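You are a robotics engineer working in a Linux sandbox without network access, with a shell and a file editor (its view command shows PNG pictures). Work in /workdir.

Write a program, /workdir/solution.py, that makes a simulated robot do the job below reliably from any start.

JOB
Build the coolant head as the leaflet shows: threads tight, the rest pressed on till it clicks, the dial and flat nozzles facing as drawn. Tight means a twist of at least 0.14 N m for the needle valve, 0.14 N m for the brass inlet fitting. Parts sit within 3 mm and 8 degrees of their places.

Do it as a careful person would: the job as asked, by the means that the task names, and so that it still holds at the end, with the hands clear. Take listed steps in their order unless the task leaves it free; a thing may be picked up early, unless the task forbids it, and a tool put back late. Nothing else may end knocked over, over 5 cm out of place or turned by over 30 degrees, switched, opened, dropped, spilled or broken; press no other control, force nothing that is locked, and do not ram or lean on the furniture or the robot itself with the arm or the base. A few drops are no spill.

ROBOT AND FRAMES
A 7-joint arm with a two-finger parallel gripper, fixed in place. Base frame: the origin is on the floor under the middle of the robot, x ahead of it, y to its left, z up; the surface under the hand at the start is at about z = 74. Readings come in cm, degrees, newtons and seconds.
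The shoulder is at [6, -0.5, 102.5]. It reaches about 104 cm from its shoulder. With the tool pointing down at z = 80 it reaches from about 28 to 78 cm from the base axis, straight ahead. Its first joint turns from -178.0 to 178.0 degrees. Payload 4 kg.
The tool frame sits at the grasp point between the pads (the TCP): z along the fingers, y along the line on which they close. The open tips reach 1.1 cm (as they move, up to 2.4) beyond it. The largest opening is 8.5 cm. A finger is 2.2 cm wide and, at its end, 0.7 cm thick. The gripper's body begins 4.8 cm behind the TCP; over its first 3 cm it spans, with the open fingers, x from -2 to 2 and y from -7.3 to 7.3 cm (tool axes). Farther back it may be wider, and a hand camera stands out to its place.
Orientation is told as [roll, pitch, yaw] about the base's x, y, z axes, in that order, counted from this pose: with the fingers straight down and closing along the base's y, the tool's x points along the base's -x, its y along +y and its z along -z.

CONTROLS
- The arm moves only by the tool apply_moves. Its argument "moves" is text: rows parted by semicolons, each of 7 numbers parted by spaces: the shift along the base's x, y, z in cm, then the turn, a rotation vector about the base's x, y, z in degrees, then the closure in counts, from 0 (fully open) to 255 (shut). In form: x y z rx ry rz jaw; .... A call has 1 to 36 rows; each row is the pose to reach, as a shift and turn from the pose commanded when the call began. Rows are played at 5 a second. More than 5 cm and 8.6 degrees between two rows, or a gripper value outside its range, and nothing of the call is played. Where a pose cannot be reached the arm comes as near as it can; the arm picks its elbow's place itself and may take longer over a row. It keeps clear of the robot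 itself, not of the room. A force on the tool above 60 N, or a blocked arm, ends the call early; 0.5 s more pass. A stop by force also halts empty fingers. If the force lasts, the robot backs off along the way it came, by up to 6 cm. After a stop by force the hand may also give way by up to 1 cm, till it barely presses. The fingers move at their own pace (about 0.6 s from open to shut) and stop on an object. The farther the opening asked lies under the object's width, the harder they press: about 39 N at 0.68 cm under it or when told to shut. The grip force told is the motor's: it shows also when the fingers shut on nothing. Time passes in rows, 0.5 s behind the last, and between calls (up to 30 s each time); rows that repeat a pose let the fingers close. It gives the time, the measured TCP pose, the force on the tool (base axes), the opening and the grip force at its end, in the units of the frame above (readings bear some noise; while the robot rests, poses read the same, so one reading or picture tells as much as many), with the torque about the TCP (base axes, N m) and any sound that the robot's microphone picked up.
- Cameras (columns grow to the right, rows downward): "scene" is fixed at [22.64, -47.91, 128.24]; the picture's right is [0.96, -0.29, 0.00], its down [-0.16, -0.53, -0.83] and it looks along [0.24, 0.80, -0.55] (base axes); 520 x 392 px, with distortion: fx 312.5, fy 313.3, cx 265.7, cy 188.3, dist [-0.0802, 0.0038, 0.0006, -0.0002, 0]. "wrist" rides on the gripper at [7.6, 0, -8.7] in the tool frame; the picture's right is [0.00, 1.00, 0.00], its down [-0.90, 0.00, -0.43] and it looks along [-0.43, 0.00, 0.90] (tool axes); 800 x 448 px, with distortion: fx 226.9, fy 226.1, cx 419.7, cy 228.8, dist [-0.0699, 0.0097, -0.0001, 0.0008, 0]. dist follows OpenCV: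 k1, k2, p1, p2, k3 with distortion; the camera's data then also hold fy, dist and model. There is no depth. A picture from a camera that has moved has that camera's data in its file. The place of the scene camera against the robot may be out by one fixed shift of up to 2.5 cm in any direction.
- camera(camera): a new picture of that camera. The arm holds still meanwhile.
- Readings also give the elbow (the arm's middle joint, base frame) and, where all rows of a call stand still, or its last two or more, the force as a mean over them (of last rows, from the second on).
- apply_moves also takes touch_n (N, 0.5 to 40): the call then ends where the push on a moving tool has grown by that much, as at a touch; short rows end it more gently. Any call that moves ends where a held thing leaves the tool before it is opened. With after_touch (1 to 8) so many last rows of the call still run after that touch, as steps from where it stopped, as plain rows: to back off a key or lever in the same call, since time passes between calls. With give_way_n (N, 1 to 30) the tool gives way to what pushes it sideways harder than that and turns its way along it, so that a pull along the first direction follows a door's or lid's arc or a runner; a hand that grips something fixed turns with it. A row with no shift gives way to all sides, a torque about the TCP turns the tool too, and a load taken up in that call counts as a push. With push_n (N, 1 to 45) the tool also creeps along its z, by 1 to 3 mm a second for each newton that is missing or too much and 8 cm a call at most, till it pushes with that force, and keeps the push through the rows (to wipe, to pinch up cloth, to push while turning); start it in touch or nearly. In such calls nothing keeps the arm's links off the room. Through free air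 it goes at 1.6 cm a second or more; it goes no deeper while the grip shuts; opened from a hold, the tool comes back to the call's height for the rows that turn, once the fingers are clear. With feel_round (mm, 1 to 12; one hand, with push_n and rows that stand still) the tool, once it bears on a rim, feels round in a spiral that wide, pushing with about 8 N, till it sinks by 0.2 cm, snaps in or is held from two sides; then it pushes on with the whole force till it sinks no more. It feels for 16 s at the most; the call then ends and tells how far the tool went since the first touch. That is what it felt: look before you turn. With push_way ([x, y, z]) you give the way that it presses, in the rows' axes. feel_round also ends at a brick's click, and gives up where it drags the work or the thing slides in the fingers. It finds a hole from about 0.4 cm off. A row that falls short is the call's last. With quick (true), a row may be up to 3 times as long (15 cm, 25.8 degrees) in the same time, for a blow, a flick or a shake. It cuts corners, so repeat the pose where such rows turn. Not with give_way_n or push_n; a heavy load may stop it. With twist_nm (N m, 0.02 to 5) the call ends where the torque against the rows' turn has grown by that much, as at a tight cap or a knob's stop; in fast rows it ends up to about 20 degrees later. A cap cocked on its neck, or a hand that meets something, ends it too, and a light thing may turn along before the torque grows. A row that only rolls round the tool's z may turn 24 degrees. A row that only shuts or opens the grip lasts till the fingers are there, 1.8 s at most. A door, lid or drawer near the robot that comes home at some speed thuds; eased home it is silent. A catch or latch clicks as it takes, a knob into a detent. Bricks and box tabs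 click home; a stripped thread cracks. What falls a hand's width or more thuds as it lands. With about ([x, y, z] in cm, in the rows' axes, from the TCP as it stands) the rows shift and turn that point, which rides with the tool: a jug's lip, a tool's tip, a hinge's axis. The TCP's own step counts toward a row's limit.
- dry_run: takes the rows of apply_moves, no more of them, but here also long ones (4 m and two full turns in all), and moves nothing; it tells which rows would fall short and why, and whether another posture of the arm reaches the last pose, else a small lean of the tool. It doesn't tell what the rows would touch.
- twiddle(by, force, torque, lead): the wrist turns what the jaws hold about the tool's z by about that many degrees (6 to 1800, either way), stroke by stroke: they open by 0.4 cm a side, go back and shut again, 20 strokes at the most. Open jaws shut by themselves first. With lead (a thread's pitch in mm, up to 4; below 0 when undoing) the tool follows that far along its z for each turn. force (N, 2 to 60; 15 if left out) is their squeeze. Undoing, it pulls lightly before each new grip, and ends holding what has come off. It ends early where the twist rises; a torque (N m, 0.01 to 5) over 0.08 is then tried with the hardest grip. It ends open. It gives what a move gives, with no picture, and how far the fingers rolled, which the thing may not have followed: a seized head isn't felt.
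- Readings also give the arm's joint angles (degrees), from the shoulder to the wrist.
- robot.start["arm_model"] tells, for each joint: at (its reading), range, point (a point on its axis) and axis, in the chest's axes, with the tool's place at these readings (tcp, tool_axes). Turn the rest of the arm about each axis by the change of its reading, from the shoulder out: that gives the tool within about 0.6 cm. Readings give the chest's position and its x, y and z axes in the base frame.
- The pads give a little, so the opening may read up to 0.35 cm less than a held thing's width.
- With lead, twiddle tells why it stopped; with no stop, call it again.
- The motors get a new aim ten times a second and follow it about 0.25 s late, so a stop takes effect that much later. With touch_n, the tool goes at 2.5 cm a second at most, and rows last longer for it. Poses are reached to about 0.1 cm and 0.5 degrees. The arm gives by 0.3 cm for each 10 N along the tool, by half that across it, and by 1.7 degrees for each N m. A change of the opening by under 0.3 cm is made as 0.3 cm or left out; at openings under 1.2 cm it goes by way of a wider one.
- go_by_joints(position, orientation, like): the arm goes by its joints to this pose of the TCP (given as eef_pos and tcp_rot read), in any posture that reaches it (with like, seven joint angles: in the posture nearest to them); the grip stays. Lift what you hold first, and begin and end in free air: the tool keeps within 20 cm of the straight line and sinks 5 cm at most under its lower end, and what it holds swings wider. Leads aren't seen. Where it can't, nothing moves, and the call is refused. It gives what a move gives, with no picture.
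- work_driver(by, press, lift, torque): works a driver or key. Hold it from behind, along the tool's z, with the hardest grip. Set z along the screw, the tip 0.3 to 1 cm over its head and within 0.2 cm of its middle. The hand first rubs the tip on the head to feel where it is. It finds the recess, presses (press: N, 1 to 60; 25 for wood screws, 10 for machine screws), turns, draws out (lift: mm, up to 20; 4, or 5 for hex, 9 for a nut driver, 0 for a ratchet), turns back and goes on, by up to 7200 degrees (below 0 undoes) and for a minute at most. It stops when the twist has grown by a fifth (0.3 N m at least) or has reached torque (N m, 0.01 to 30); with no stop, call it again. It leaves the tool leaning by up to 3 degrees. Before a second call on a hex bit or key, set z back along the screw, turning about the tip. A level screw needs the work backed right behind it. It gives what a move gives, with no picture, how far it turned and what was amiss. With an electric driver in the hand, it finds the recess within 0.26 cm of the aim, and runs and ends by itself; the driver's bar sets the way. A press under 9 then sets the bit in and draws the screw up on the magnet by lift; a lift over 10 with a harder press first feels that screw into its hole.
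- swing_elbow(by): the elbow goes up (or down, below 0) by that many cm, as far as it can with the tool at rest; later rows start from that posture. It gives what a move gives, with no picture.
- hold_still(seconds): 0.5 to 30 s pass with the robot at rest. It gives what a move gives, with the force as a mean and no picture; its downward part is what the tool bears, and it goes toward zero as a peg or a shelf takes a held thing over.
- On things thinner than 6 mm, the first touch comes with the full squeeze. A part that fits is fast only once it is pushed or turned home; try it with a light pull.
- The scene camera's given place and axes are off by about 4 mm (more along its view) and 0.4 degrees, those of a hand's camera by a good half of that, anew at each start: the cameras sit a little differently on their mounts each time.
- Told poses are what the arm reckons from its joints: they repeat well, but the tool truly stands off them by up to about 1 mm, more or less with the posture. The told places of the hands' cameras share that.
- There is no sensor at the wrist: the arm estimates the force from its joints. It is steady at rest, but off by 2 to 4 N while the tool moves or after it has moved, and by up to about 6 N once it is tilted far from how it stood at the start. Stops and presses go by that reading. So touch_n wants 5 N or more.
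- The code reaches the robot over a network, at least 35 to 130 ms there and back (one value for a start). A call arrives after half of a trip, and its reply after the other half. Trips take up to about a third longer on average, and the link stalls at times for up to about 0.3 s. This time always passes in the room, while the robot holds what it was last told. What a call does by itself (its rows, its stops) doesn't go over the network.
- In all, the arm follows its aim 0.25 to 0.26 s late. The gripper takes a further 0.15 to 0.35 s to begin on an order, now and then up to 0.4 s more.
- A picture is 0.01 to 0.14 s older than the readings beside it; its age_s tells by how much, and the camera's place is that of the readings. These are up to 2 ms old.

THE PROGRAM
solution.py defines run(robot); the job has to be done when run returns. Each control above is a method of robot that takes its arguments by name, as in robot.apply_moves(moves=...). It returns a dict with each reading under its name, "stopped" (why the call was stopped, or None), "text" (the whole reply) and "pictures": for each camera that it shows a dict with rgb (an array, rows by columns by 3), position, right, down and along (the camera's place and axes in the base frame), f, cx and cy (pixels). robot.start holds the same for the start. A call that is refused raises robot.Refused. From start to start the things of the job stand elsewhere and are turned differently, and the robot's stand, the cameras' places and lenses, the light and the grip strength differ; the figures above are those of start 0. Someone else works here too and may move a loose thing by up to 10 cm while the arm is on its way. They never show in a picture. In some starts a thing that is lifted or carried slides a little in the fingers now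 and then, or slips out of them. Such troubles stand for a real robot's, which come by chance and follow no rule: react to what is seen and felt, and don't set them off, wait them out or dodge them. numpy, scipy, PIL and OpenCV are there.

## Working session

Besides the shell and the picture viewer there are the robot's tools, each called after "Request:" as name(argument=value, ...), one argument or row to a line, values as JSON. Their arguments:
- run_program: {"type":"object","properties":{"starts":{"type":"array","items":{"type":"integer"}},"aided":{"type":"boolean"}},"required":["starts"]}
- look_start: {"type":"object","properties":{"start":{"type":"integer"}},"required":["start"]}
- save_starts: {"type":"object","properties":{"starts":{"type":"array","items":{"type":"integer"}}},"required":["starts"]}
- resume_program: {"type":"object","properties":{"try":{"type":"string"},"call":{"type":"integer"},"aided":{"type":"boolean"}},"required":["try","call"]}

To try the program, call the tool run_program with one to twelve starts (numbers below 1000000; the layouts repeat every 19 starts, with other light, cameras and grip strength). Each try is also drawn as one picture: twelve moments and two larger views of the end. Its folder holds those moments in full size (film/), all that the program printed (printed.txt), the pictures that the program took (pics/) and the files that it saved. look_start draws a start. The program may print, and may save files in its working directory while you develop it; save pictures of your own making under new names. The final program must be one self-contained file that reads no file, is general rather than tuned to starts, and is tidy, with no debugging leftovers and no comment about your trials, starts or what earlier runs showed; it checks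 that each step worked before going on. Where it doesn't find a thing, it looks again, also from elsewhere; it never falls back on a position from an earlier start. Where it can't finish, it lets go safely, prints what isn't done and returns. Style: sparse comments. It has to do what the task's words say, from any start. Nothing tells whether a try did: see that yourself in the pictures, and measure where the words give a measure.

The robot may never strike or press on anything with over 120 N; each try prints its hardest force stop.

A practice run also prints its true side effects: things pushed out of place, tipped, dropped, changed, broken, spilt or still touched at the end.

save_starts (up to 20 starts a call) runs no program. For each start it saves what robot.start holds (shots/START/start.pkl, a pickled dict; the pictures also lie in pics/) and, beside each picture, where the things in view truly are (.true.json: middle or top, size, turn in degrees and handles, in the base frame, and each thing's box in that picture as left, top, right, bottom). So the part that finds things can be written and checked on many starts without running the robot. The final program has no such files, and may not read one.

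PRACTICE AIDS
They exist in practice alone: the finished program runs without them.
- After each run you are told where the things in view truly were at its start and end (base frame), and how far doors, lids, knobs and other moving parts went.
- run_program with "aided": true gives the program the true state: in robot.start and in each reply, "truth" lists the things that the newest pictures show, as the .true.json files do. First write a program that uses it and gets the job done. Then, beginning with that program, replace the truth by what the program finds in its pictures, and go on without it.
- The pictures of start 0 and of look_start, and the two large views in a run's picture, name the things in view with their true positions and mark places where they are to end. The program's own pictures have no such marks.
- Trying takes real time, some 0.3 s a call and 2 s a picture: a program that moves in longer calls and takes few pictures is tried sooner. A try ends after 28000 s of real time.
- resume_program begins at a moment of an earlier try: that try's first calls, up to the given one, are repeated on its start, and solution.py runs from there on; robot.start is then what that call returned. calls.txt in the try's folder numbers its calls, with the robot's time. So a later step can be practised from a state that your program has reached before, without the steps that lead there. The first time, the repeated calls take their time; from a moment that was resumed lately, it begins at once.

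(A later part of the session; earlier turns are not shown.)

```bash
cd /workdir; cat src/e_plan.py src/f_grasp.py
```

```text
# ---------------------------------------------------------------- getting about

class Pilot:
    """Moves the hand, and what it holds, clear of everything on the bench."""

    def __init__(self, arm, bench):
        self.arm, self.bench, self.chain = arm, bench, arm.chain
        self.relief = self.outline = None

    def links_clear(self, relief, q):
        joints = self.chain.forward(q)[2]
        line = joints[:, 3, None] + np.linspace(0, 1, 12)[:, None] * (joints[:, 5] - joints[:, 3])[:, None]
        return relief.clear(line[:, :, None] + np.vstack([ring(5.0, 0.0, 8), ring(3.5, -3.5, 6), [-5 * Z]]))

    def postures(self, *poses):
        relief = self.bench.relief()
        return [q for q in self.chain.postures(poses, self.arm.joints)[:30] if self.links_clear(relief, q[None])]

    def line_clear(self, a, b):
        return self.relief.clear(np.array([pose(self.outline) for pose in [a] + between(a, b, 1.0, 4.0)]))

    def swing_clear(self, a, b):
        """Whether the joints may go straight from one posture to another."""
        q = np.linspace(a, b, int(np.abs(b - a).max() / 0.035) + 2)
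        p, R = self.chain.forward(q)[:2]
        return self.links_clear(self.relief, q) and self.relief.clear(self.outline @ R.transpose(0, 2, 1) + p[:, None])

    def exits(self, pose, q):
        """Ways up from a pose into free air, each with the posture at its end."""
        way, inward = [pose], heading(azimuth(self.chain.shoulder - pose.p))
        found, least = [(way, q)], min(6, self.chain.ease(pose) - 2)
        for rise in (2, 2, 3, 3, 4, 5, 6):
            for drift, ease in ((0, least), (0.8, least), (-0.8, least), (0, -10)):
                end = way[-1] + rise * (Z + drift * inward)
                new, there = self.chain.solve(end, q[None])
                if there[0] and self.chain.ease(end) >= ease and (not drift or self.line_clear(way[-1], end)):
                    way, q = way + [end], new[0]
                    found.append((way, q))
                    break
            else:
                break
        return [(way, q) for way, q in found if self.relief.clear(way[-1](self.outline))]

    def route(self, goal, posture):
        """The way up, the postures to pass through, and the way down."""
        ups, downs = self.exits(self.arm.pose, self.arm.joints), self.exits(goal, posture)
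        for (up, a), (down, b) in sorted(itertools.product(ups, downs), key=lambda pair: len(pair[0][0] + pair[1][0])):
            if self.swing_clear(a, b):
                return up[1:], [b], down[::-1]
        for share, bend in itertools.product((0.5, 0.0, 1.0), ([15, 0, 85, 0, 80], [20, 0, 100, 0, 0], [0, 0, 90, 0, 45])):
            via = self.arm.joints + share * (posture - self.arm.joints)
            via[1:6] = np.radians(bend) + [0, 0, 0, via[4], 0]
            up = next((up for up, a in ups if self.swing_clear(a, via)), None)
            down, b = next(((down, b) for down, b in downs if up and self.swing_clear(via, b)), (None, None))
            if down:
                return up[1:], [via, b], down[::-1]
        return None

    def travel(self, goal, *then, gap=None):
        """Takes the hand to a pose, opening it to gap, in a posture from which it can go on through the poses then."""
        arm, self.relief = self.arm, self.bench.relief()
        skins = [hand_skin(round(width, 1)) for width in {arm.gap, arm.gap if gap is None else gap}]
        self.outline = np.vstack([points[::every] for both in skins for points, every in zip(both, (7, 2))]
                                 + [part.held(part.kind.points) for part in self.bench.parts if part.held])
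        postures, tried = self.postures(goal, *then), []
        if postures and np.abs(postures[0] - arm.joints).max() < 0.4 and arm.near(goal, 8, 20) and self.line_clear(arm.pose, goal):
            return self.follow([], [], [goal], gap)
        for posture in postures:
            if len(tried) < 4 and all(np.abs(posture - q).max() > 0.5 for q in tried):
                tried.append(posture)
                route = self.route(goal, posture)
                if route and self.follow(*route, gap):
                    return True
        raise Trouble("there is no clear way for the hand")

    def follow(self, up, postures, down, gap):
        """Goes along a route; False if the robot turns a part of it down."""
        arm = self.arm
        arm.slide(*up)
        if gap is not None and not (up and arm.stopped):
            arm.fingers(gap)
        if (up and arm.stopped) or not all(arm.swing(posture) for posture in postures):
            if arm.stopped:
                raise Trouble(f"on the way, {arm.stopped}")
            return False
        if not (arm.slide(*down[bool(postures):]) and arm.settle(down[-1])):
            raise Trouble(f"on the way, {arm.stopped or 'the hand fell short'}")
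        return True


# ---------------------------------------------------------------- choosing grips

HOVER = 4.5
FLARE = 2.1
THREADED = (VALVE, INLET)


class Grip:
    """Where the tool goes and how the part then sits in it; square if that is sure enough to fit the part."""

    def __init__(self, tool, pose, width, risk, square):
        self.tool, self.held, self.width, self.risk, self.square = tool, tool.inv() * pose, width, risk, square
        self.opening, self.cost = FULL_GAP, 0.5 * (angle(tool.R[:, 2], -Z) / 45) ** 2


def breadth(kind, held):
    return float(np.ptp(held(kind.points)[:, 1]))


def endwise(held):
    return angle(held.R[:, 2], -Z) < 20


def off_ground(tool, width, ground):
    tips = box((-1.1, 1.1), (-width / 2 - .72, width / 2 + .72), (tip_reach(width),))
    return tool + Z * max(0.0, ground + 0.2 - tool(tips)[:, 2].min())


def lying_width(kind, pose):
    return standing_width(kind) if kind is GAUGE and abs(pose.R[2, 1]) < 0.5 else kind.width


def by_zone(kind, pose, R, ground):
    """The tool's pose, with axes R, that has a lying part's zone between the pads, and the length of their touch."""
    (low, high), width = kind.zone, lying_width(kind, pose)
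    tip = tip_reach(width)
    tool = Pose(R, pose(Z * (low + high) / 2) - R[:, 2] * (tip - 1.1))
    along = np.arange(-3, kind.length + 3, 0.02)
    for _ in range(3):
        tool = off_ground(tool, width, ground)
        x, _, z = tool.inv()(pose(along[:, None] * Z)).T
        touch = along[(np.abs(x) < 1.1) & (z < tip) & (z > tip - 3.75)]
        if not len(touch):
            return tool, 0.0
        tool += pose.R[:, 2] * max(high - touch[-1], low - touch[0])
    return off_ground(tool, width, ground), np.ptp(touch)


def standing_width(kind):
    return {GAUGE: 2.2, INLET: 2.4}.get(kind, kind.width)


def by_crown(kind, pose, R):
    return Pose(R, pose(Z * (kind.crown + 1.1)) - R[:, 2] * (tip_reach(standing_width(kind)) - 1.1))


def square_grips(part, ground):
    """Grips across the part's axis, at the place meant for it."""
    kind, pose, axis = part.kind, part.pose, part.pose.R[:, 2]
    if part.lying:
        for tilt, bank in itertools.product((15, 28, 38, 45, 51, 57, 61, 64), (0,) if kind.flat else (0, -14, 14, -28, 28)):
            tool, touch = by_zone(kind, pose, spin(axis * bank) @ aim(azimuth(-axis), tilt), ground)
            if touch > 0.7:
                yield Grip(tool, pose, lying_width(kind, pose), abs(bank) / 30 + 3 * max(0, 1.3 - touch), True)
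    else:
        for az, tilt in itertools.product(range(0, 360, 180 if kind.flat else 15), (0, 15, 30, 45, 58)):
            tool = by_crown(kind, pose, aim(azimuth(pose.R[:, 0]) + az, tilt))
            yield Grip(off_ground(tool, standing_width(kind), ground), pose, standing_width(kind), 0.0, True)


def any_grips(part, ground):
    """Grips from any side and at any place where the pads find opposite faces of a lying part."""
    surface = part.pose(part.kind.surface)
    for az, tilt, lift in itertools.product(range(0, 360, 15), (-20, 0, 20, 40, 52, 62), (0, 0.4)):
        tool = Pose(aim(azimuth(part.pose.R[:, 2]) + az, tilt), part.pose(part.kind.mark) - 5 * Z)
        tool = off_ground(tool, 2.0, ground + lift)
        ahead = heading(azimuth(part.pose.R[:, 2]) + az)
        along = (surface - tool([0, 0, tip_reach(2.0) - 1.1])) @ ahead
        for shift in np.arange(along.min(), along.max(), max(0.4, np.ptp(along) / 15)):
            x, y, z = (tool + ahead * shift).inv()(surface).T
            outside = np.maximum(np.abs(x) - 1.1, z - tip_reach(2.0))
            sure, maybe = outside < -0.15, outside < 0.2
            if sure.sum() < 20 or not 0.9 < np.ptp(y[maybe]) < min(7.5, np.ptp(y[sure]) + 0.3):
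                continue
            low, high = y[sure].min(), y[sure].max()
            a, b = (np.c_[x, z][sure & (np.abs(y - side) < 0.04)] for side in (low, high))
            askew = np.linalg.norm(np.maximum(0, np.maximum(a.min(0) - b.max(0), b.min(0) - a.max(0)))) / (high - low)
            spread = min(np.linalg.norm(np.ptp(side, axis=0)) for side in (a, b))
            touch = (tool + ahead * shift)(np.insert((a.mean(0) + b.mean(0)) / 2, 1, 0))
            if askew < 0.45:
                centred = tool + ahead * shift + tool.R[:, 1] * (low + high) / 2 + tool.R[:, 2] * (tip_reach(2.0) - tip_reach(high - low))
                risk = 5 * askew + max(0, 1.3 - spread) + 2 * lift + abs((touch - part.pose(part.kind.mark)) @ ahead) / 2.5
                yield Grip(centred, part.pose, high - low, risk + 2 * (np.ptp(y[maybe]) - high + low), False)


class Planner:
    """Weighs poses of the hand by the room round it and by how far the joints are from their ends."""

    def __init__(self, pilot):
        self.pilot, self.bench, self.chain, self.tried = pilot, pilot.bench, pilot.chain, []

    def squeeze(self, relief, tool, gap):
        fingers, body = (tool(points) for points in hand_skin(round(gap, 1)))
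        if fingers[:, 2].min() < self.bench.table + 0.1 or body[:, 2].min() < self.bench.table + 0.4:
            return np.inf
        room = min(relief.room(fingers), 0.7 * relief.room(body))
        return np.interp(room, (.15, .3, .45, .75, 1.0), (3.0, 1.2, 0.5, 0.1, 0.0)) if room > 0.14 else np.inf

    def strain(self, *tools):
        ease = min(self.chain.ease(tool) for tool in tools)
        return max(0.0, 15 - ease) / 10 if ease > 0 else np.inf

    def failures(self, tool):
        return sum(apart(old.p, tool.p) < 1 and turn_between(old.R, tool.R) < 10 for old in self.tried)

    def grip(self, part, seat, near=None):
        """The best grip on a part: a square one to take it straight to its seat, or one to lay it down afresh."""
        ground = max(self.bench.table, part.pose(part.kind.points)[:, 2].min())
        squares = [grip for grip in square_grips(part, ground) if angle(grip.held.R[:, 2], -Z) < 68]
        direct = self.best(part, squares, seat, near) if seat and not part.propped else None
        if direct and direct.risk < 1.8:
            return direct
        fetch = self.best(part, list((any_grips if part.lying else square_grips)(part, ground)), None, near)
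        return fetch if fetch and (not direct or fetch.risk + 1.0 < direct.risk) else direct

    def best(self, part, grips, seat, near):
        around, without, best = self.bench.relief(), self.bench.relief(part), None
        for grip in grips:
            grip.square = seat is not None
            grip.risk += 1.5 * self.failures(grip.tool)
            grip.cost += 0.5 * (angle(grip.held.R[:, 2], -Z) / 45) ** 2 * grip.square
            grip.cost += min(0.4, turn_between(near.R, grip.tool.R) / 25) if near else 0
        for grip in sorted(grips, key=lambda grip: grip.risk + grip.cost):
            limit = best.risk + best.cost - grip.cost if best else np.inf
            grip.risk += self.strain(grip.tool, grip.tool + Z * HOVER) if grip.risk < limit else 0
            closed = self.squeeze(without, grip.tool, grip.width) if grip.risk < limit else np.inf
            if grip.risk + closed >= limit:
                continue
            openings = [(min(grip.width + spare, FULL_GAP), risk) for spare, risk in ((2.4, 0), (3.6, .05), (1.6, .2), (1.1, .6), (.7, 1.5))]
            risk, grip.opening = min(((max(closed, self.squeeze(without, grip.tool, gap)) + risk, gap) for gap, risk in openings
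                                      if self.squeeze(around, grip.tool, gap) < np.inf), default=(np.inf, FULL_GAP))
            grip.risk += risk
            extra = np.inf if grip.risk >= limit else self.seating(part, grip, seat)[0] if seat else self.attitude(part.kind, grip)[0]
            if grip.risk + extra < limit and self.pilot.postures(grip.tool + Z * HOVER, grip.tool):
                best, grip.cost = grip, grip.cost + extra
        return best

    def seating(self, part, grip, seat):
        """The cost and the tool's pose for putting a part's end at the mouth of its seat, and how deep it can go."""
        kind, options = part.kind, []
        relief = self.bench.relief(part, *[host for host in self.bench.parts if host.seat and apart(host.pose.p, seat.p) < 1])
        lowest = grip.held.inv()(hand_skin(round(grip.width, 1))[0])[:, 2].min()
        depth = kind.depth if kind in NOZZLES else min(kind.depth, lowest - 0.25)
        for yaw in range(-180, 180, 15):
            tool = seat * Pose(spin(Z * yaw), np.zeros(3)) * grip.held.inv()
            cost = self.strain(tool - Z * depth, tool + Z * 3) + abs(kind.turn_needed(yaw)) / 200 + self.failures(tool)
            cost += angle(tool.R[:, 2], unit(heading(azimuth(seat.p - self.chain.shoulder)) * 0.3 - Z)) / 200
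            gaps = (grip.width, breadth(kind, grip.held) + 1.2)
            if depth > 0.74 and cost < np.inf and all(self.squeeze(relief, tool - Z * depth, gap) < np.inf for gap in gaps):
                options.append((cost + max(self.squeeze(relief, tool - Z * (depth - 0.5), gap) for gap in gaps), tool, depth))
        options.sort(key=lambda option: option[0])
        return next((option for option in options[:4] if self.pilot.postures(option[1] + Z * 3, option[1] - Z * depth)), (np.inf, None, 0))

    def attitude(self, kind, grip):
        """The cost of laying a held part down, by how far it has to fall, and its pose for that over the origin."""
        fingers, body = hand_skin(round(grip.width, 1))
        options = []
        for (lean, roll), more in itertools.product(ways_to_lie(kind), range(0, 360, 180 if kind.flat else 10)):
            pose = resting(kind, 0, 0, 0, lean, 0, roll + more)
            tool = pose * grip.held.inv()
            lift = max(0.0, 0.18 - tool(fingers)[:, 2].min(), 0.6 - tool(body)[:, 2].min())
            options.append((3 * lift + tool.R[2, 2], lift, pose + Z * lift))
        _, lift, pose = min(options, key=lambda option: option[0])
        return lift if lift < 0.9 else np.inf, pose

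    def laying(self, part, grip):
        """The tool's pose for laying a part where, and so that, it is easy to take again."""
        kind, bench, relief = part.kind, self.bench, self.bench.relief(part)
        attitude = self.attitude(kind, grip)[1]
        free = ndimage.distance_transform_edt((bench.usable & (relief.heights < bench.table))[::4, ::4])[::5, ::5] * 4 * CELL
        reach, options = max(kind.mark[2], kind.length - kind.mark[2]), []
        for spot, room in zip(bench.grid(20)[free > reach + 1.5], free[free > reach + 1.5] - reach):
            cost = abs(apart(spot, self.chain.shoulder) - 50) / 12 + max(0, 7 - room) / 3
            cost += (apart(self.pilot.arm.pose.p, spot) + apart(spot, bench.manifold.p)) / 50
            cost += sum(1.0 for old in self.tried if apart(old.p, spot) < 6)
            options += [(cost + abs(abs(turn) - 110) / 60, spot, azimuth(spot - self.chain.shoulder) + turn) for turn in range(-170, 180, 20)]
        for _, spot, az in sorted(options, key=lambda option: option[0])[:1500]:
            tool = Pose(spin(Z * az), spot) * attitude * grip.held.inv()
            rest = resting(kind, *spot[:2], az, kind.lean, bench.table)
            again = by_zone(kind, rest, aim(az + 180, 45 + 0.6 * kind.lean), bench.table)[0]
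            if self.strain(tool, tool + Z * HOVER, again, again + Z * HOVER) < 0.5 \
                    and max(self.squeeze(relief, tool, min(grip.width + 2, FULL_GAP)), self.squeeze(relief, again, 7.0)) < 0.2 \
                    and self.pilot.postures(tool + Z * HOVER, tool):
                return tool
        raise Trouble(f"there is no place to lay the {kind.name}")

    def from_above(self, part, opening):
        """The tool's poses for taking a part that stands in its seat and for turning it as far as it needs."""
        kind, relief, options = part.kind, self.bench.relief(part), []
        turn = part.askew
        strokes = (-90, -45, 45, 90) if kind in THREADED else ()
        for az, tilt in itertools.product(range(0, 360, 180 if kind.flat else 15), (0, -15, 15, -30, 30, 45) if kind.flat else (0,)):
            tool = by_crown(kind, part.pose, aim(azimuth(part.pose.R[:, 0]) + az, tilt)) + Z * FLARE * (kind in NOZZLES)
            way = [tool.turned(Z * by, part.pose.p) for by in np.linspace(0, turn, int(abs(turn) / 15) + 2)]
            cost = max(self.squeeze(relief, pose + Z * 0.3, opening) for pose in way + [tool.turned(Z * by, tool.p) for by in strokes])
            cost += self.strain(*way, tool + Z * HOVER) + abs(tilt) / 40 + self.failures(tool)
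            options.append((cost + abs(wrap(azimuth(tool.R[:, 0]) - azimuth(tool.p - self.chain.shoulder))) / 200, way))
        for cost, way in sorted(options, key=lambda option: option[0]):
            if cost < np.inf and self.pilot.postures(way[0] + Z * HOVER, *way):
                return way
        raise Trouble(f"the {kind.name} cannot be reached from above")
```

```bash
cd /workdir; cat src/g_scout.py src/z_job.py
```

```text
# ---------------------------------------------------------------- looking about

class Scout:
    """Takes pictures and keeps the map of the bench true to them."""

    def __init__(self, pilot):
        self.pilot, self.arm, self.bench = pilot, pilot.arm, pilot.bench

    def view_from(self, lens, az, tilt):
        """A picture with the camera at a place or somewhat above it, or None if the arm cannot get there."""
        R = aim(az, tilt)
        for rise in (0, 9):
            try:
                self.pilot.travel(Pose(R, lens - R @ LENS + Z * rise), gap=FULL_GAP)
                return self.arm.look()
            except Trouble:
                continue
        return None

    def view_round(self, bearing, distance, tilt):
        lens = self.bench.shoulder * [1, 1, 0] + distance * heading(bearing) + Z * (self.bench.table + 38)
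        return self.view_from(lens, bearing, tilt)

    def views_of(self, centre, twists=(80, 0, -80), tilts=(0,)):
        """Pictures of a place from several sides."""
        out, views = azimuth(centre - self.bench.shoulder), []
        for twist in twists:
            inward = max(0, apart(centre, self.bench.shoulder) - (56 if twist else 66))
            for tilt, back, height in [(35, 6, 33.5)] if not twist else [(t, 3 + t * .27, 30.5 + t * .09) for t in tilts][::np.sign(twist)]:
                lens = (centre - back * heading(out + twist) - inward * heading(out)) * [1, 1, 0] + Z * (self.bench.table + height)
                views.append(self.view_from(lens, out + twist, tilt))
        return [view for view in views if view]

    def overview(self, shift=0.0):
        middle = azimuth(self.bench.manifold([0, -10, 0]) - self.bench.shoulder) + shift
        places = [(middle + turn, 47, 10) for turn in (-39, -13, 13, 39)] + [(middle + turn, 69, 25) for turn in (39, 13, -13, -39)]
        return [view for view in (self.view_round(*place) for place in places) if view]

    def survey(self):
        """Finds the manifold, then everything else."""
        bench, views = self.bench, []
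        for distance, bearing in itertools.product((54, 66), (15, -10, 40, -35, 65, -60, 90, -85)):
            view = self.view_round(bearing, distance, 15)
            if view:
                views.append(view)
                bench.find_manifold(view)
            if bench.manifold:
                break
        else:
            raise Trouble("the manifold is nowhere to be seen")
        views += self.views_of(bench.manifold.p, tilts=(0, 45)) + self.overview()
        bench.calibrate(views)
        self.arm.eye.learn_bench(views)
        if self.take_stock(views):
            self.take_stock(views + self.overview(13))

    def take_stock(self, views):
        """Maps the bench and the loose parts afresh; returns the kinds that are missing."""
        bench, wanted = self.bench, list(KIT)
        bench.parts = [part for part in bench.parts if part.seat]
        for part in bench.parts + bench.find_blocks(views):
            if part.kind in wanted:
                wanted.remove(part.kind)
                bench.parts += [part] * (not part.seat)
        bench.map_surroundings(views, 6.5)
        missing = bench.search(wanted, views)
        bench.map_surroundings(views, 1.5)
        return missing

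    def find_again(self, kind, shift):
        """Looks for a part round where it was last, then all over the bench."""
        bench, views = self.bench, []
        for part in [part for part in bench.parts if part.lost and part.kind is kind][:1]:
            bench.parts.remove(part)
            views = self.views_of(part.middle)
        if not views or bench.search([kind], views):
            self.take_stock(views + self.views_of(bench.manifold.p) + self.overview(shift))
        found = [part for part in bench.others() if part.kind is kind and not part.seat]
        if not found:
            raise Trouble(f"the {kind.name} is nowhere to be seen")
        for part in found:
            part.fresh = True

    def patch(self, part, view, pose):
        kind, standing = part.kind, not part.lying and not part.held
        points = pose(kind.points)
        return Patch(view, kind, np.vstack([points + d for d in ring(0.6, 0.0, 4)]), self.bench.clutter(view, kind, points.mean(0), part),
                     [pose(DIAL)] * (not standing), bool(part.held), self.bench.ground(pose.p) if standing else 0.0)

    def refit(self, part):
        """Corrects a part's place and heading from a close picture."""
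        kind, view = part.kind, self.arm.look()
        patch = self.patch(part, view, part.pose)
        mark, poses = part.pose(kind.mark), [part.pose]
        if part.lying and not (part.propped or kind.flat):
            poses = [resting(kind, *mark[:2], azimuth(part.pose.R[:, 2]), lean, self.bench.table) for lean, _ in ways_to_lie(kind)]
        matches = []
        for pose in poses:
            starts = [pose] + [patch.centred(pose.turned(Z * by, mark)) for by in (0, -25, 25) if part.lying or not by]
            matches.append(self.bench.rest(kind, [patch], min(starts, key=lambda pose: np.square(patch.misfit(pose, 1.0)).sum())))
        match = max(matches, key=lambda match: match.likeness)
        if match.likeness < 0.93 and not (part.seat or part.propped) and (part.lying or kind.length < 6):
            anew = self.bench.identify(kind, np.r_[match.pose(kind.mark)[:2], self.bench.table + 1.0], [view], part)
            match = anew if anew.likeness > match.likeness + 0.04 else match
        if match.likeness < (0.8 if part.lying and not (part.propped or part.fresh) else 0.7):
            part.lose()
            raise Trouble(f"the {kind.name} is not where it was")
        part.pose = match.pose
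        if kind is GAUGE and abs(part.pose.R[2, 1]) > 0.7:
            up = np.sign(part.pose.R[2, 1])
            self.flip(part, (self.brightness(part, view, up) > 1.1) != (up > 0))

    def brightness(self, gauge, view, side):
        """How bright one of the gauge's faces is against the bench."""
        face = np.vstack([ring(r, 1.1 * side) for r in (.5, .9, 1.3)])[:, [0, 2, 1]] + 5.0 * Z
        return np.median(view.sample(view.rgb.mean(-1), gauge.pose(face))) / self.arm.eye.bench[2]

    def flip(self, gauge, wrong):
        gauge.pose = gauge.pose * Pose(spin(Z * 180 * wrong), np.zeros(3))

    def find_dial(self, gauge):
        """Looks at both faces of the standing gauge, so that its model has y on the side of the dial."""
        seen = []
        for side in (1, -1):
            lens = gauge.pose(5.0 * Z + 13 * side * Y) + 16 * Z
            out, across = azimuth(lens - self.bench.shoulder), azimuth(gauge.pose.R[:, 0])
            views = (self.view_from(lens, az, 20) for az in sorted((across, across + 180), key=lambda az: abs(wrap(az - out))))
            view = next((view for view in views if view), None)
            seen.append(self.brightness(gauge, view, side) if view else 0.5)
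        self.flip(gauge, seen[0] < seen[1])

    def in_hand(self, part):
        """How a held part sits in the fingers. A tilt towards the camera shows, but too faintly to be allowed for."""
        kind, tool, held = part.kind, self.arm.pose, part.held
        axis, across = held.R[:, 2], np.cross(held.R[:, 2], Y)
        pads = held.p + axis * ((Z * (tip_reach(self.arm.gap) - 1.1) - held.p) @ axis)
        patch = self.patch(part, self.arm.look(), tool * held)

        def sits(x):
            return tool * (held.turned(across * x[0] + Y * x[4], pads) + Y * x[1] + axis * x[2] + across * x[3])

        slack = [3 if kind is GAUGE else 1, .02, *((.05, .1) if endwise(held) else (.1, .0001))]
        tilted, match = (fit([patch], sits, np.zeros(5), [1, .04, .04, .04, 2], [*slack, give]) for give in (3, .001))
        if match.likeness < 0.7 or (kind not in NOZZLES and tilted.likeness > match.likeness + 0.04):
            part.doubts += 1
            if part.doubts < 3:
                raise Trouble(f"the {kind.name} has shifted in the fingers")
            return held
        slid = (match.pose(held.inv()(pads)) - tool(pads)) @ tool.R @ axis
        return tool.inv() * match.pose - axis * slid * (abs(slid) < 0.25)


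# ---------------------------------------------------------------- the job

class Job:
    def __init__(self, robot):
        self.arm = Arm(robot)
        self.bench = Bench(self.arm.chain.shoulder, BENCH_TOP)
        self.pilot = Pilot(self.arm, self.bench)
        self.scout, self.planner = Scout(self.pilot), Planner(self.pilot)
        self.hand = Hand(self.scout, self.planner)
        self.steps = []

    def lay_out_steps(self):
        """The leaflet's order, with the mouth of each part's seat."""
        ports = [self.bench.manifold * Pose(spin(Z * 90), hole) for hole in MANIFOLD.holes]
        spigots = [port + Z * (kind.length - kind.depth) for port, kind in zip(ports[6:10], HOSES)]
        self.steps = list(zip(KIT, [*ports[1:5], ports[0], ports[5], ports[10], *ports[6:10], *spigots]))

    def loose(self, *kinds):
        return [part for part in self.bench.others() if part.kind in kinds and not part.seat]

    def undone(self):
        fitted = [part.kind for part in self.bench.parts if part.fast]
        return [kind.name for k, kind in enumerate(KIT) if KIT[:k + 1].count(kind) > fitted.count(kind)]

    def move_aside(self, part, grip):
        self.hand.take(part, None, grip)
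        self.hand.lay_down()

    def shut_in_later(self, part):
        """A grip for moving a part now, if the parts fitted before it would make it harder to take."""
        step, parts = KIT.index(part.kind), self.bench.parts
        if not any(apart(seat.p, part.middle) < 15 for _, seat in self.steps[:step]):
            return None
        self.bench.parts = [Part(kind, seat - Z * kind.depth) for kind, seat in self.steps[:step]] + self.loose(*KIT[step:])
        later = self.planner.grip(part, self.steps[step][1])
        self.bench.parts = parts
        now = self.planner.grip(part, None) if not later or later.risk > 2 else None
        return now if now and (not later or now.risk < later.risk - 0.5) else None

    def make_room(self, part):
        """Moves a neighbour away from a part that is hemmed in; False if there is none to move."""
        points = part.pose(part.kind.points)[::5]
        gaps = {other: np.linalg.norm(other.pose(other.kind.points)[::5, None, :2] - points[:, :2], axis=-1).min()
                for other in self.loose(*KIT) if other is not part and other.lying}
        for other in sorted(gaps, key=gaps.get):
            grip = self.planner.grip(other, None) if gaps[other] < 4 else None
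            if grip and grip.risk < 3:
                self.move_aside(other, grip)
                return True
        return False

    def stray(self):
        """A part that has fallen on to the manifold, with a grip for it."""
        for part in self.loose(*KIT):
            points = part.pose(part.kind.points)
            floor = self.bench.floor[self.bench.cells(points)]
            if ((points[:, 2] > floor) & (floor > self.bench.table + 3)).any():
                grip = self.planner.grip(part, None)
                if grip:
                    return part, grip
        return None

    def advance(self, kind, seat, troubles):
        """Does the next thing that a step needs."""
        hand = self.hand
        seated = [part for part in self.bench.parts if part.seat is seat]
        if hand.part:
            hand.lay_down()
        elif seated:
            (hand.square_up if seated[0].fast else hand.fasten)(seated[0])
        elif not self.loose(kind) or any(part.lost and part.kind is kind for part in self.bench.parts):
            self.scout.find_again(kind, (0, 13, -13, 35, -35)[troubles % 5])
        elif stray := self.stray():
            self.move_aside(*stray)
        else:
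            grips = {part: self.planner.grip(part, seat) for part in self.loose(kind)}
            part, grip = min(grips.items(), key=lambda item: item[1].risk + (not item[1].square) if item[1] else np.inf)
            if (not grip or grip.risk > 3) and self.make_room(part):
                return
            if not grip:
                part.lose()
                raise Trouble(f"the {kind.name} cannot be gripped")
            hand.take(part, seat, grip)
            if hand.grip.square and hand.as_planned():
                hand.insert(seat)

    def attempt(self, action, *args):
        """Runs an action; if it goes wrong, says so, gets clear and returns False."""
        try:
            action(*args)
            return True
        except (Trouble, self.arm.robot.Refused) as trouble:
            print(f"trying again: {trouble}")
            self.hand.back_off()
            return False

    def fitted(self, seat):
        return next((part for part in self.bench.parts if part.fast and part.seat is seat), None)

    def complete(self, kind, seat):
        troubles = 0
        for _ in range(40):
            if self.fitted(seat) and abs(self.fitted(seat).askew) < 10:
                return
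            troubles += not self.attempt(self.advance, kind, seat, troubles)
            if troubles > 10:
                break
        raise Trouble(f"the {kind.name} could not be fitted")

    def build(self):
        self.scout.survey()
        self.lay_out_steps()
        for part in self.loose(*KIT):
            grip = None if self.hand.part else self.shut_in_later(part)
            if grip:
                self.attempt(self.move_aside, part, grip)
        for _ in range(3):
            for kind, seat in self.steps:
                self.complete(kind, seat)
            if all([self.attempt(self.hand.square_up, self.fitted(seat)) for _, seat in self.steps[:-3:-1]]):
                return
        raise Trouble("the flat nozzles may not face as drawn")

    def withdraw(self):
        for _ in range(3):
            if self.hand.part:
                self.attempt(self.hand.lay_down)
        if self.hand.part:
            self.attempt(self.hand.set_down_here)
        if self.bench.manifold:
            self.scout.view_round(azimuth(self.bench.manifold.p - self.bench.shoulder) - 30, 47, 10)


def run(robot):
    job = Job(robot)
    try:
        job.build()
    except (Trouble, robot.Refused) as trouble:
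        print(f"giving up: {trouble}")
    job.withdraw()
    undone = job.undone()
    print("not done: " + ", ".join(undone) if undone else "the coolant head is built")
```

```bash
cd /workdir; cat src/h_hand.py; cat dev/j1.py dev/e13.py dev/mk.sh dev/lg.sh; cat tmp/p4.py
```

```text
# ---------------------------------------------------------------- handling parts

TIGHT = 0.3
LEAD = 1.5
LEAST_ROLL = 500
PIVOTING = (STOPPER, HOSES[0])  # these tip over between the pads when they are dragged on a rim


class Hand:
    """Takes parts, lays them down, puts them in their seats and makes them fast."""

    def __init__(self, scout, planner):
        self.scout, self.planner, self.pilot = scout, planner, scout.pilot
        self.arm, self.bench = scout.arm, scout.bench
        self.part = self.grip = None

    def lower(self, tool, slack=0.3):
        """Goes down to a pose, stopping at a touch; True if it got near enough."""
        self.arm.slide(tool, step=0.5, touch_n=8)
        return self.arm.pose.p[2] - tool.p[2] < slack and apart(self.arm.pose.p, tool.p) < 0.4

    def rise(self, height=HOVER):
        self.arm.slide(self.arm.goal + Z * height, step=1.2)

    def hover(self, part, tool, opening, *then):
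        """Brings the hand over a pose, as wide open as there is room for, and looks at the part from there."""
        above, relief = tool + Z * HOVER, self.bench.relief()
        gap = next((gap for gap in (7.5, 5.5) if gap > opening and self.planner.squeeze(relief, above, gap) < 0.6), opening)
        self.pilot.travel(above, tool, *then, gap=gap)
        self.scout.refit(part)

    def holding(self):
        """Raises if the part has left the fingers."""
        if abs(self.arm.gap - self.grip.width) > 0.5:
            self.arm.play([self.arm.goal] * 3)
        if self.arm.gap < 0.4:
            part = self.let_go(3.0)
            part.lose()
            raise Trouble(f"the {part.kind.name} slipped out")

    def let_go(self, gap):
        part, self.part = self.part, None
        part.pose, part.held, part.propped = self.arm.pose * part.held, None, False
        self.arm.fingers(min(gap, FULL_GAP))
        return part

    def take(self, part, seat, grip):
        arm, name = self.arm, part.kind.name
        for _ in range(3):
            seen_from = grip.tool
            self.planner.tried.append(seen_from)
            self.hover(part, grip.tool, grip.opening)
            self.planner.tried.pop()
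            grip = self.planner.grip(part, seat, seen_from)
            if not grip:
                raise Trouble(f"the {name} cannot be gripped")
            if apart(grip.tool.p, seen_from.p) < 3 and turn_between(grip.tool.R, seen_from.R) < 30:
                break
        self.planner.tried.append(grip.tool)
        if arm.near(grip.tool + Z * HOVER, 1.0, 6):
            arm.fingers(grip.opening)
            arm.slide(grip.tool + Z * HOVER)
        else:
            self.pilot.travel(grip.tool + Z * HOVER, grip.tool, gap=grip.opening)
        if not self.lower(grip.tool):
            raise Trouble(f"the fingers met something by the {name}")
        arm.fingers(0)
        if arm.gap < 0.5 or arm.gap > grip.width + 1.0:
            arm.fingers(grip.opening)
            raise Trouble(f"the fingers missed the {name}")
        miss = arm.pose.inv() * grip.tool
        part.held = grip.held = Pose(spin(Y * rotvec(miss.R)[1]), miss.p * [1, 0, 1]) * grip.held
        self.part, self.grip = part, grip
        self.rise()
        self.holding()
        if self.as_planned():
            self.planner.tried.pop()

    def as_planned(self):
        return -0.4 < self.arm.gap - self.grip.width < 0.25

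    def lay_down(self):
        arm, kind = self.arm, self.part.kind
        self.holding()
        tool = self.planner.laying(self.part, self.grip)
        self.planner.tried.append(tool)
        self.pilot.travel(tool + Z * HOVER, tool)
        self.holding()
        arm.slide(tool + Z * 1.5, step=0.5, touch_n=8) and arm.slide(tool, step=0.25, touch_n=6)
        part = self.let_go(arm.gap + 1.6)
        part.pose, part.fresh = dropped(kind, part.pose, self.bench.table), False
        self.rise()
        self.planner.tried.pop()

    def set_down_here(self):
        self.lower(self.arm.goal - Z * (self.arm.goal.p[2] - self.bench.table))
        self.let_go(self.arm.gap + 1.6)
        self.rise()

    def push(self, force, **options):
        self.arm.play([self.arm.goal] * 12, push_n=force, push_way=[0, 0, -1], **options)

    def over_seat(self, seat):
        """Brings the held part's end just over the mouth of its seat; returns how deep it can go from there."""
        arm, part, grip = self.arm, self.part, self.grip
        _, tool, depth = self.planner.seating(part, grip, seat)
        for _ in range(3):
            if not tool:
                break
            self.planner.tried.append(tool)
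            self.pilot.travel(tool + Z * 2.5, tool - Z * depth)
            self.holding()
            if not self.as_planned():
                break
            self.planner.tried.pop()
            part.held = grip.held = self.scout.in_hand(part)
            pose = arm.pose * part.held
            upright = Pose(spin(Z * azimuth(pose.R[:, 0])), seat.p + Z * 0.6) * part.held.inv()
            if angle(pose.R[:, 2], Z) > 6 or abs(pose.p[2] - seat.p[2] - 2.5) > 0.5:
                _, tool, depth = self.planner.seating(part, grip, seat)
            elif arm.slide(upright, step=0.5, touch_n=8):
                arm.slide(arm.goal + (seat.p + Z * 0.4 - (arm.pose * part.held).p))
                return depth
        raise Trouble(f"the {part.kind.name} cannot be put in as it is held")

    def sunk(self, seat):
        self.holding()
        return seat.p[2] - (self.arm.pose * self.part.held).p[2]

    def peck(self, seat, depth):
        """Tries the end at spots round its aim, lifting in between, and stays at the one where it sinks deepest."""
        arm, depths = self.arm, []
        spots = [arm.goal] + [arm.goal + 0.18 * spin(Z * turn) @ arm.goal.R[:, 1] for turn in (0, 60, -60, 120, -120, 180)]
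        for k in range(len(spots) + 1):
            spot = spots[k if k < len(spots) else np.argmax(depths)]
            if k:
                arm.slide(arm.goal + Z * 0.4, spot, step=0.4)
            arm.slide(spot - Z * (0.4 + depth), step=0.15, touch_n=9)
            depths.append(self.sunk(seat))
            if depths[-1] > 0.45:
                return

    def enter(self, seat, spiral):
        """Lets the held part into its seat, and presses it home if the grip allows; False if it did not go in."""
        arm, part, kind = self.arm, self.part, self.part.kind
        depth = self.over_seat(seat)
        loose = 0.0 if kind in NOZZLES else min(depth, 0.75 if kind in THREADED else 1.3)
        arm.clicked = False
        if kind in PIVOTING:
            self.peck(seat, depth)
        else:
            arm.slide(arm.goal - Z * (0.4 + depth), step=0.2, touch_n=6)
        if loose and self.sunk(seat) < loose - 0.25:
            self.push(10, feel_round=spiral)
        if self.sunk(seat) < (0.6 * loose or -0.4):
            return False
        if depth == kind.depth and kind not in (*THREADED, GAUGE):
            part.fast = self.press_home(kind, lambda: self.sunk(seat))
            return part.fast
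        return self.sunk(seat) < (loose if kind in THREADED else kind.depth) + 0.6 and apart((arm.pose * part.held).p, seat.p) < 0.55

    def insert(self, seat):
        """A part held endwise shows in the picture how it has shifted, and so gets further tries."""
        arm, part, kind = self.arm, self.part, self.part.kind
        for spiral in (5, 8, 11) if endwise(part.held) else (5,):
            if self.enter(seat, spiral):
                break
            self.rise(2.5)
        else:
            raise Trouble(f"the {kind.name} did not go into its seat")
        pose = Pose(spin(Z * azimuth((arm.pose * part.held).R[:, 0])), seat.p - Z * (kind.depth if part.fast else self.sunk(seat)))
        self.let_go(breadth(kind, part.held) + 1.2)
        part.pose, part.seat = pose, seat
        self.rise()
        if kind is GAUGE:
            self.scout.find_dial(part)

    def press_home(self, kind, sunk):
        """Presses till the part clicks; without a click it has to be deep enough and to stand a light pull."""
        arm, force = self.arm, 20 if kind in NOZZLES else 30
        for more, options in ((0, {}), (0, {"feel_round": 5}), (12, {})):
            if not arm.clicked:
                self.push(force + more, **options)
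        if arm.clicked or sunk() < kind.depth - 0.3:
            return arm.clicked
        start = arm.goal
        resists = not arm.slide(start + Z * 0.8, step=0.1, touch_n=6)
        arm.slide(start, step=0.2, touch_n=20)
        return resists

    def come_down_on(self, part, opening):
        """Brings the open fingers round a part that stands in its seat; returns the poses that turn it to face its way."""
        kind, seat = part.kind, part.seat
        way = self.planner.from_above(part, opening)
        self.hover(part, way[0], opening, *way[1:])
        if apart(part.pose.p, seat.p) > 0.8:
            part.lose()
            raise Trouble(f"the {kind.name} has left its seat")
        part.pose = Pose(part.pose.R, np.r_[seat.p[:2], part.pose.p[2]])
        way = self.planner.from_above(part, opening)
        self.pilot.travel(way[0] + Z * HOVER, *way, gap=opening)
        if not self.lower(way[0]):
            self.planner.tried.append(way[0])
            raise Trouble(f"the fingers met something by the {kind.name}")
        return way[1:]

    def pinch_and_turn(self, way):
        self.arm.fingers(0)
        return self.arm.gap > 0.5 and self.arm.slide(*way, turn=5)

    def fasten(self, part):
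        """Takes a part that stands loose in its seat from above, and screws or presses it home."""
        arm, kind, seat = self.arm, part.kind, part.seat
        opening = standing_width(kind) + 1.6
        way = self.come_down_on(part, opening)
        start, loose, arm.clicked = arm.pose.p[2], seat.p[2] - part.pose.p[2], False
        if kind in THREADED:
            part.fast = self.tighten(part)
        elif self.pinch_and_turn(way):
            part.fast = self.press_home(kind, lambda: loose + start - arm.pose.p[2])
            part.pose = Pose(seat.R, part.pose.p)
        arm.fingers(opening)
        self.rise()
        if not part.fast:
            raise Trouble(f"the {kind.name} did not go home")
        part.pose = seat - Z * kind.depth

    def square_up(self, part):
        """Pinches a flat nozzle's faces, which lines it up with the pads, and turns it to face as drawn."""
        turned = self.pinch_and_turn(self.come_down_on(part, 3.2)) and self.arm.gap < 1.6
        self.arm.fingers(3.2)
        self.rise()
        if not turned:
            raise Trouble(f"the {part.kind.name} could not be turned")
        part.pose = part.seat - Z * part.kind.depth

    def tighten(self, part):
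        """Screws a part in till it is tight. One that binds long before its thread is used up is undone again."""
        arm = self.arm
        for _ in range(3):
            part.rolled += arm.twiddle(by=1800, force=15, torque=TIGHT, lead=LEAD)
            if arm.stopped:
                break
        tight = arm.said("rose to the torque", "turns too hard")
        if tight and part.rolled < LEAST_ROLL:
            arm.twiddle(by=-part.rolled - 90, force=30, lead=-LEAD)
            part.rolled, tight = 0.0, False
        return tight

    def back_off(self):
        """Gets the hand off the work after something has gone wrong."""
        if self.part:
            with contextlib.suppress(Trouble):
                self.holding()
        elif self.arm.jaw == closure(0):
            self.arm.fingers(min(self.arm.gap + 1.5, FULL_GAP))
        if not self.bench.relief().clear(self.arm.pose(hand_skin(round(self.arm.gap, 1))[0]) - Z * 3 * bool(self.part)):
            self.rise()
import traceback as _tb
def _name(a):
    return a.kind.name if isinstance(a,Part) else a.name if isinstance(a,Kind) else 'G(r%.1f c%.1f t%.0f w%.1f o%.1f sq%d)'%(a.risk,a.cost,angle(a.tool.R[:,2],-Z),a.width,a.opening,a.square) if isinstance(a,Grip) else ''
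def _wrap(cls,name):
    f=getattr(cls,name)
    def g(self,*a,**k):
        log('>',name,*[_name(x) for x in a],'cpu %.0f'%_time.process_time())
        try: return f(self,*a,**k)
        except Trouble as e:
            log('!!',name,e); raise
    setattr(cls,name,g)
for _c,_ns in ((Hand,'take lay_down insert fasten back_off square_up'),(Scout,'survey take_stock find_again'),(Job,'move_aside make_room')):
    for _n in _ns.split(): _wrap(_c,_n)
_fit=fit; _last=[]
def fit(*a,**k):
    m=_fit(*a,**k); _last[:]=[m,a[0]]; _all.append(m); return m
_all=[]
_N=[0]
def _ov(view,kind,pose,size=160):
    uv=view.project(pose(kind.points)); c=(uv.min(0)+uv.max(0))/2; h=(uv.max(0)-uv.min(0)).max()/2+1.5*view.scale(pose.p); k=size/2/h
    im=cv2.warpAffine(np.ascontiguousarray(view.rgb),np.array([[k,0,size/2-k*c[0]],[0,k,size/2-k*c[1]]]),(size,size),flags=cv2.INTER_CUBIC)
    for _,v in kind.pieces: cv2.polylines(im,[cv2.convexHull(np.round(((view.project(pose(v))-c)*k+size/2)*16).astype(np.int32))],True,(0,255,0),1,cv2.LINE_AA,4)
    return im
_OV=[]
def _keep(view,kind,pose,text):
    im=_ov(view,kind,pose); cv2.putText(im,'%d %s'%(len(_OV),text),(2,12),0,.42,(255,0,255),1); _OV.append(im)
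    o=np.zeros(((len(_OV)+9)//10*160,1600,3),np.uint8)
    for k,i in enumerate(_OV): o[k//10*160:k//10*160+160,k%10*160:k%10*160+160]=i
    cv2.imwrite('fits.jpg',o[...,::-1])
_refit=Scout.refit
def _r(self,part):
    old=part.pose; _all.clear()
    try: _refit(self,part)
    finally:
        m=next((m for m in _all if m.pose is part.pose),max(_all,key=lambda m:m.likeness)); k=part.kind
        if len(_all)>2 or len(_all)==2 and _all[1].likeness>_all[0].likeness: log('  = leans',*['%.3f'%x.likeness for x in _all])
        log('  = refit',len(_OV),k.name,'like %.2f sight %.2f'%(m.likeness,m.sight),'mid',m.pose(k.middle),'moved',m.pose(k.mark)-old(k.mark),'turn %.1f'%turn_between(old.R,m.pose.R),'propped'*bool(part.propped))
        _keep(_last[1][0].view,k,m.pose,'%.2f'%m.likeness)
Scout.refit=_r
_ih=Scout.in_hand
def _i(self,part):
    old=self.arm.pose*part.held; h=part.held
    try: return _ih(self,part)
    finally:
        import pickle; v=_last[1][0].view; e=v.eye; t=self.arm.pose
        pickle.dump(dict(png=cv2.imencode('.png',v.rgb)[1],told=(v.told.R,v.told.p),focal=v.focal,centre=v.centre,dist=v.dist,eye=(e.shift,e.turn,e.bench),tool=(t.R,t.p),gap=v.gap,kind=KIT.index(part.kind),held=(h.R,h.p),
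            seat=(_SEAT[0].R,_SEAT[0].p),hidden=np.packbits(self.bench.clutter(v,part.kind,old(part.kind.points).mean(0),part))),open('hand%03d.pkl'%len(_OV),'wb'))
        m=_last[0]; d=m.pose.p-old.p
        log('  = inhand',len(_OV),part.kind.name,'like %.2f -> %.2f (%.2f)'%(Match(_last[1],old).likeness,m.likeness,_all[-2].likeness),'lat %.2f ax %.2f'%(d@self.arm.pose.R[:,1],d[2]),'turn %.1f'%turn_between(old.R,m.pose.R))
        _keep(_last[1][0].view,part.kind,m.pose,'hand %.2f'%m.likeness)
Scout.in_hand=_i
_ts=Scout.take_stock
def _t(self,views):
    r=_ts(self,views); log('  = stock',len(views),'missing',[k.name for k in r],'table %.2f'%self.bench.table,*['\n      %s %s %s'%(p.kind.name,p.middle,'propped'*bool(p.propped)) for p in self.bench.parts]); return r
Scout.take_stock=_t
_push=Hand.push
def _p(self,force,**o):
    a=self.arm.pose.p; _push(self,force,**o); d=self.arm.pose.p-a; y=self.arm.pose.R[:,1]
    log('  = push',force,'feel'*len(o),'lat %.2f rad %.2f dz %.2f'%(d@y,d@np.cross(y,Z),d[2]),'CLICK'*self.arm.clicked,'held'*self.arm.said('held from two'),'Fz',self.arm.reply['contact_force'][2],
        'sunk %.2f'%(_SEAT[0].p[2]-(self.arm.pose*self.part.held).p[2]) if self.part else '')
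_SEAT=[None]; _os=Hand.over_seat
def _o(self,seat): _SEAT[0]=seat; return _os(self,seat)
Hand.over_seat=_o
_lg=Hand.let_go
def _l(self,gap):
    e=(self.arm.pose*self.part.held).p
    if _SEAT[0] and apart(e,_SEAT[0].p)<1.5: log('  = letgo end',e-_SEAT[0].p)
    return _lg(self,gap)
Hand.let_go=_l
_br=Scout.brightness
def _b(self,g,v,side):
    r=_br(self,g,v,side); log('  = bright',side,'%.2f'%r); return r
Scout.brightness=_b
Hand.push=_p
_run=run
def run(robot):
    try: _run(Spy(robot))
    except Exception: log(_tb.format_exc()); print(_tb.format_exc()[-600:])
_in=Hand.insert
def _i2(self,seat):
    if self.part.kind in (HOSES[1],HOSES[3]) and endwise(self.part.held): raise Trouble('forced')
    return _in(self,seat)
Hand.insert=_i2
cd /workdir; cat src/[a-z]_*.py dev/dbg.py dev/$1.py > solution.py; python3 -m py_compile solution.py; date +%T
# usage: lg.sh RUNDIR [from] [to] : condensed log
grep -E "^>|^!!|^  =|left the tool|crack|thud|REFUSED|twidd|Error|out of reach" /workdir/runs/$1/log.txt | sed -E 's/ q( -?[0-9]+){7}//; s/the commanded pose.*//; s/ cpu [0-9]+//; s/\{[^}]*\}//; s/ t [0-9.]+ / /; s/the twist at the wrist rose.*/TIGHT/; s/fingers rolled/roll/; s/ F [-0-9. ]+gap/ gap/; s/it found no way there; nothing moved//; s/ mid \[[^]]*\]//; s/needle valve/valve/; s/ +/ /g' | grep -v "^> insert\|^> back_off\|roll: 9[0-9][0-9].0 strokes: 6$" | sed -n "${2:-1},${3:-999}p" | cut -c1-${4:-150}
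exec(open('/workdir/dev/lib.py').read())
d,step=sys.argv[1],int(sys.argv[2])
job,views,F=replay_survey(d); b=job.bench; job.scout.take_stock(views); job.lay_out_steps(); pl=job.planner
for kind,seat in job.steps[:step]:
    p=job.loose(kind)[0]; p.seat,p.fast,p.pose=seat,True,seat-Z*kind.depth
kind,seat=job.steps[step]; part=job.loose(kind)[0]; print('shoulder',b.shoulder,'seat',seat.p)
for hop in range(2):
    g=pl.grip(part,None); tool=pl.laying(part,g); p=tool*g.held
    part.pose=resting(kind,*p(kind.mark)[:2],azimuth(p.R[:,2]),kind.lean,b.table); part.propped=False; print('laid',part.middle,azimuth(part.pose.R[:,2]))
for g in square_grips(part,b.table):
    if abs(g.tool.R[2,1])<.01:
        c,t,dp=pl.seating(part,g,seat); rel=b.relief(part,*[h for h in b.parts if h.seat and apart(h.pose.p,seat.p)<1])
        tt=[seat*Pose(spin(Z*y),np.zeros(3))*g.held.inv() for y in (0,180)]
        print('t%.0f rel %.0f risk %.1f strain %.1f sq %.1f %.1f seat %.1f'%(angle(g.tool.R[:,2],-Z),angle(g.held.R[:,2],-Z),g.risk,pl.strain(g.tool,g.tool+Z*HOVER),pl.squeeze(b.relief(part),g.tool,4.4),pl.squeeze(b.relief(),g.tool,4.4),c),
          [(round(job.arm.chain.ease(t+Z*3)),round(job.arm.chain.ease(t-Z)),pl.squeeze(rel,t-Z*.9,3.2)) for t in tt])
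g=pl.grip(part,seat); print(g.square,g.risk,g.cost)
```

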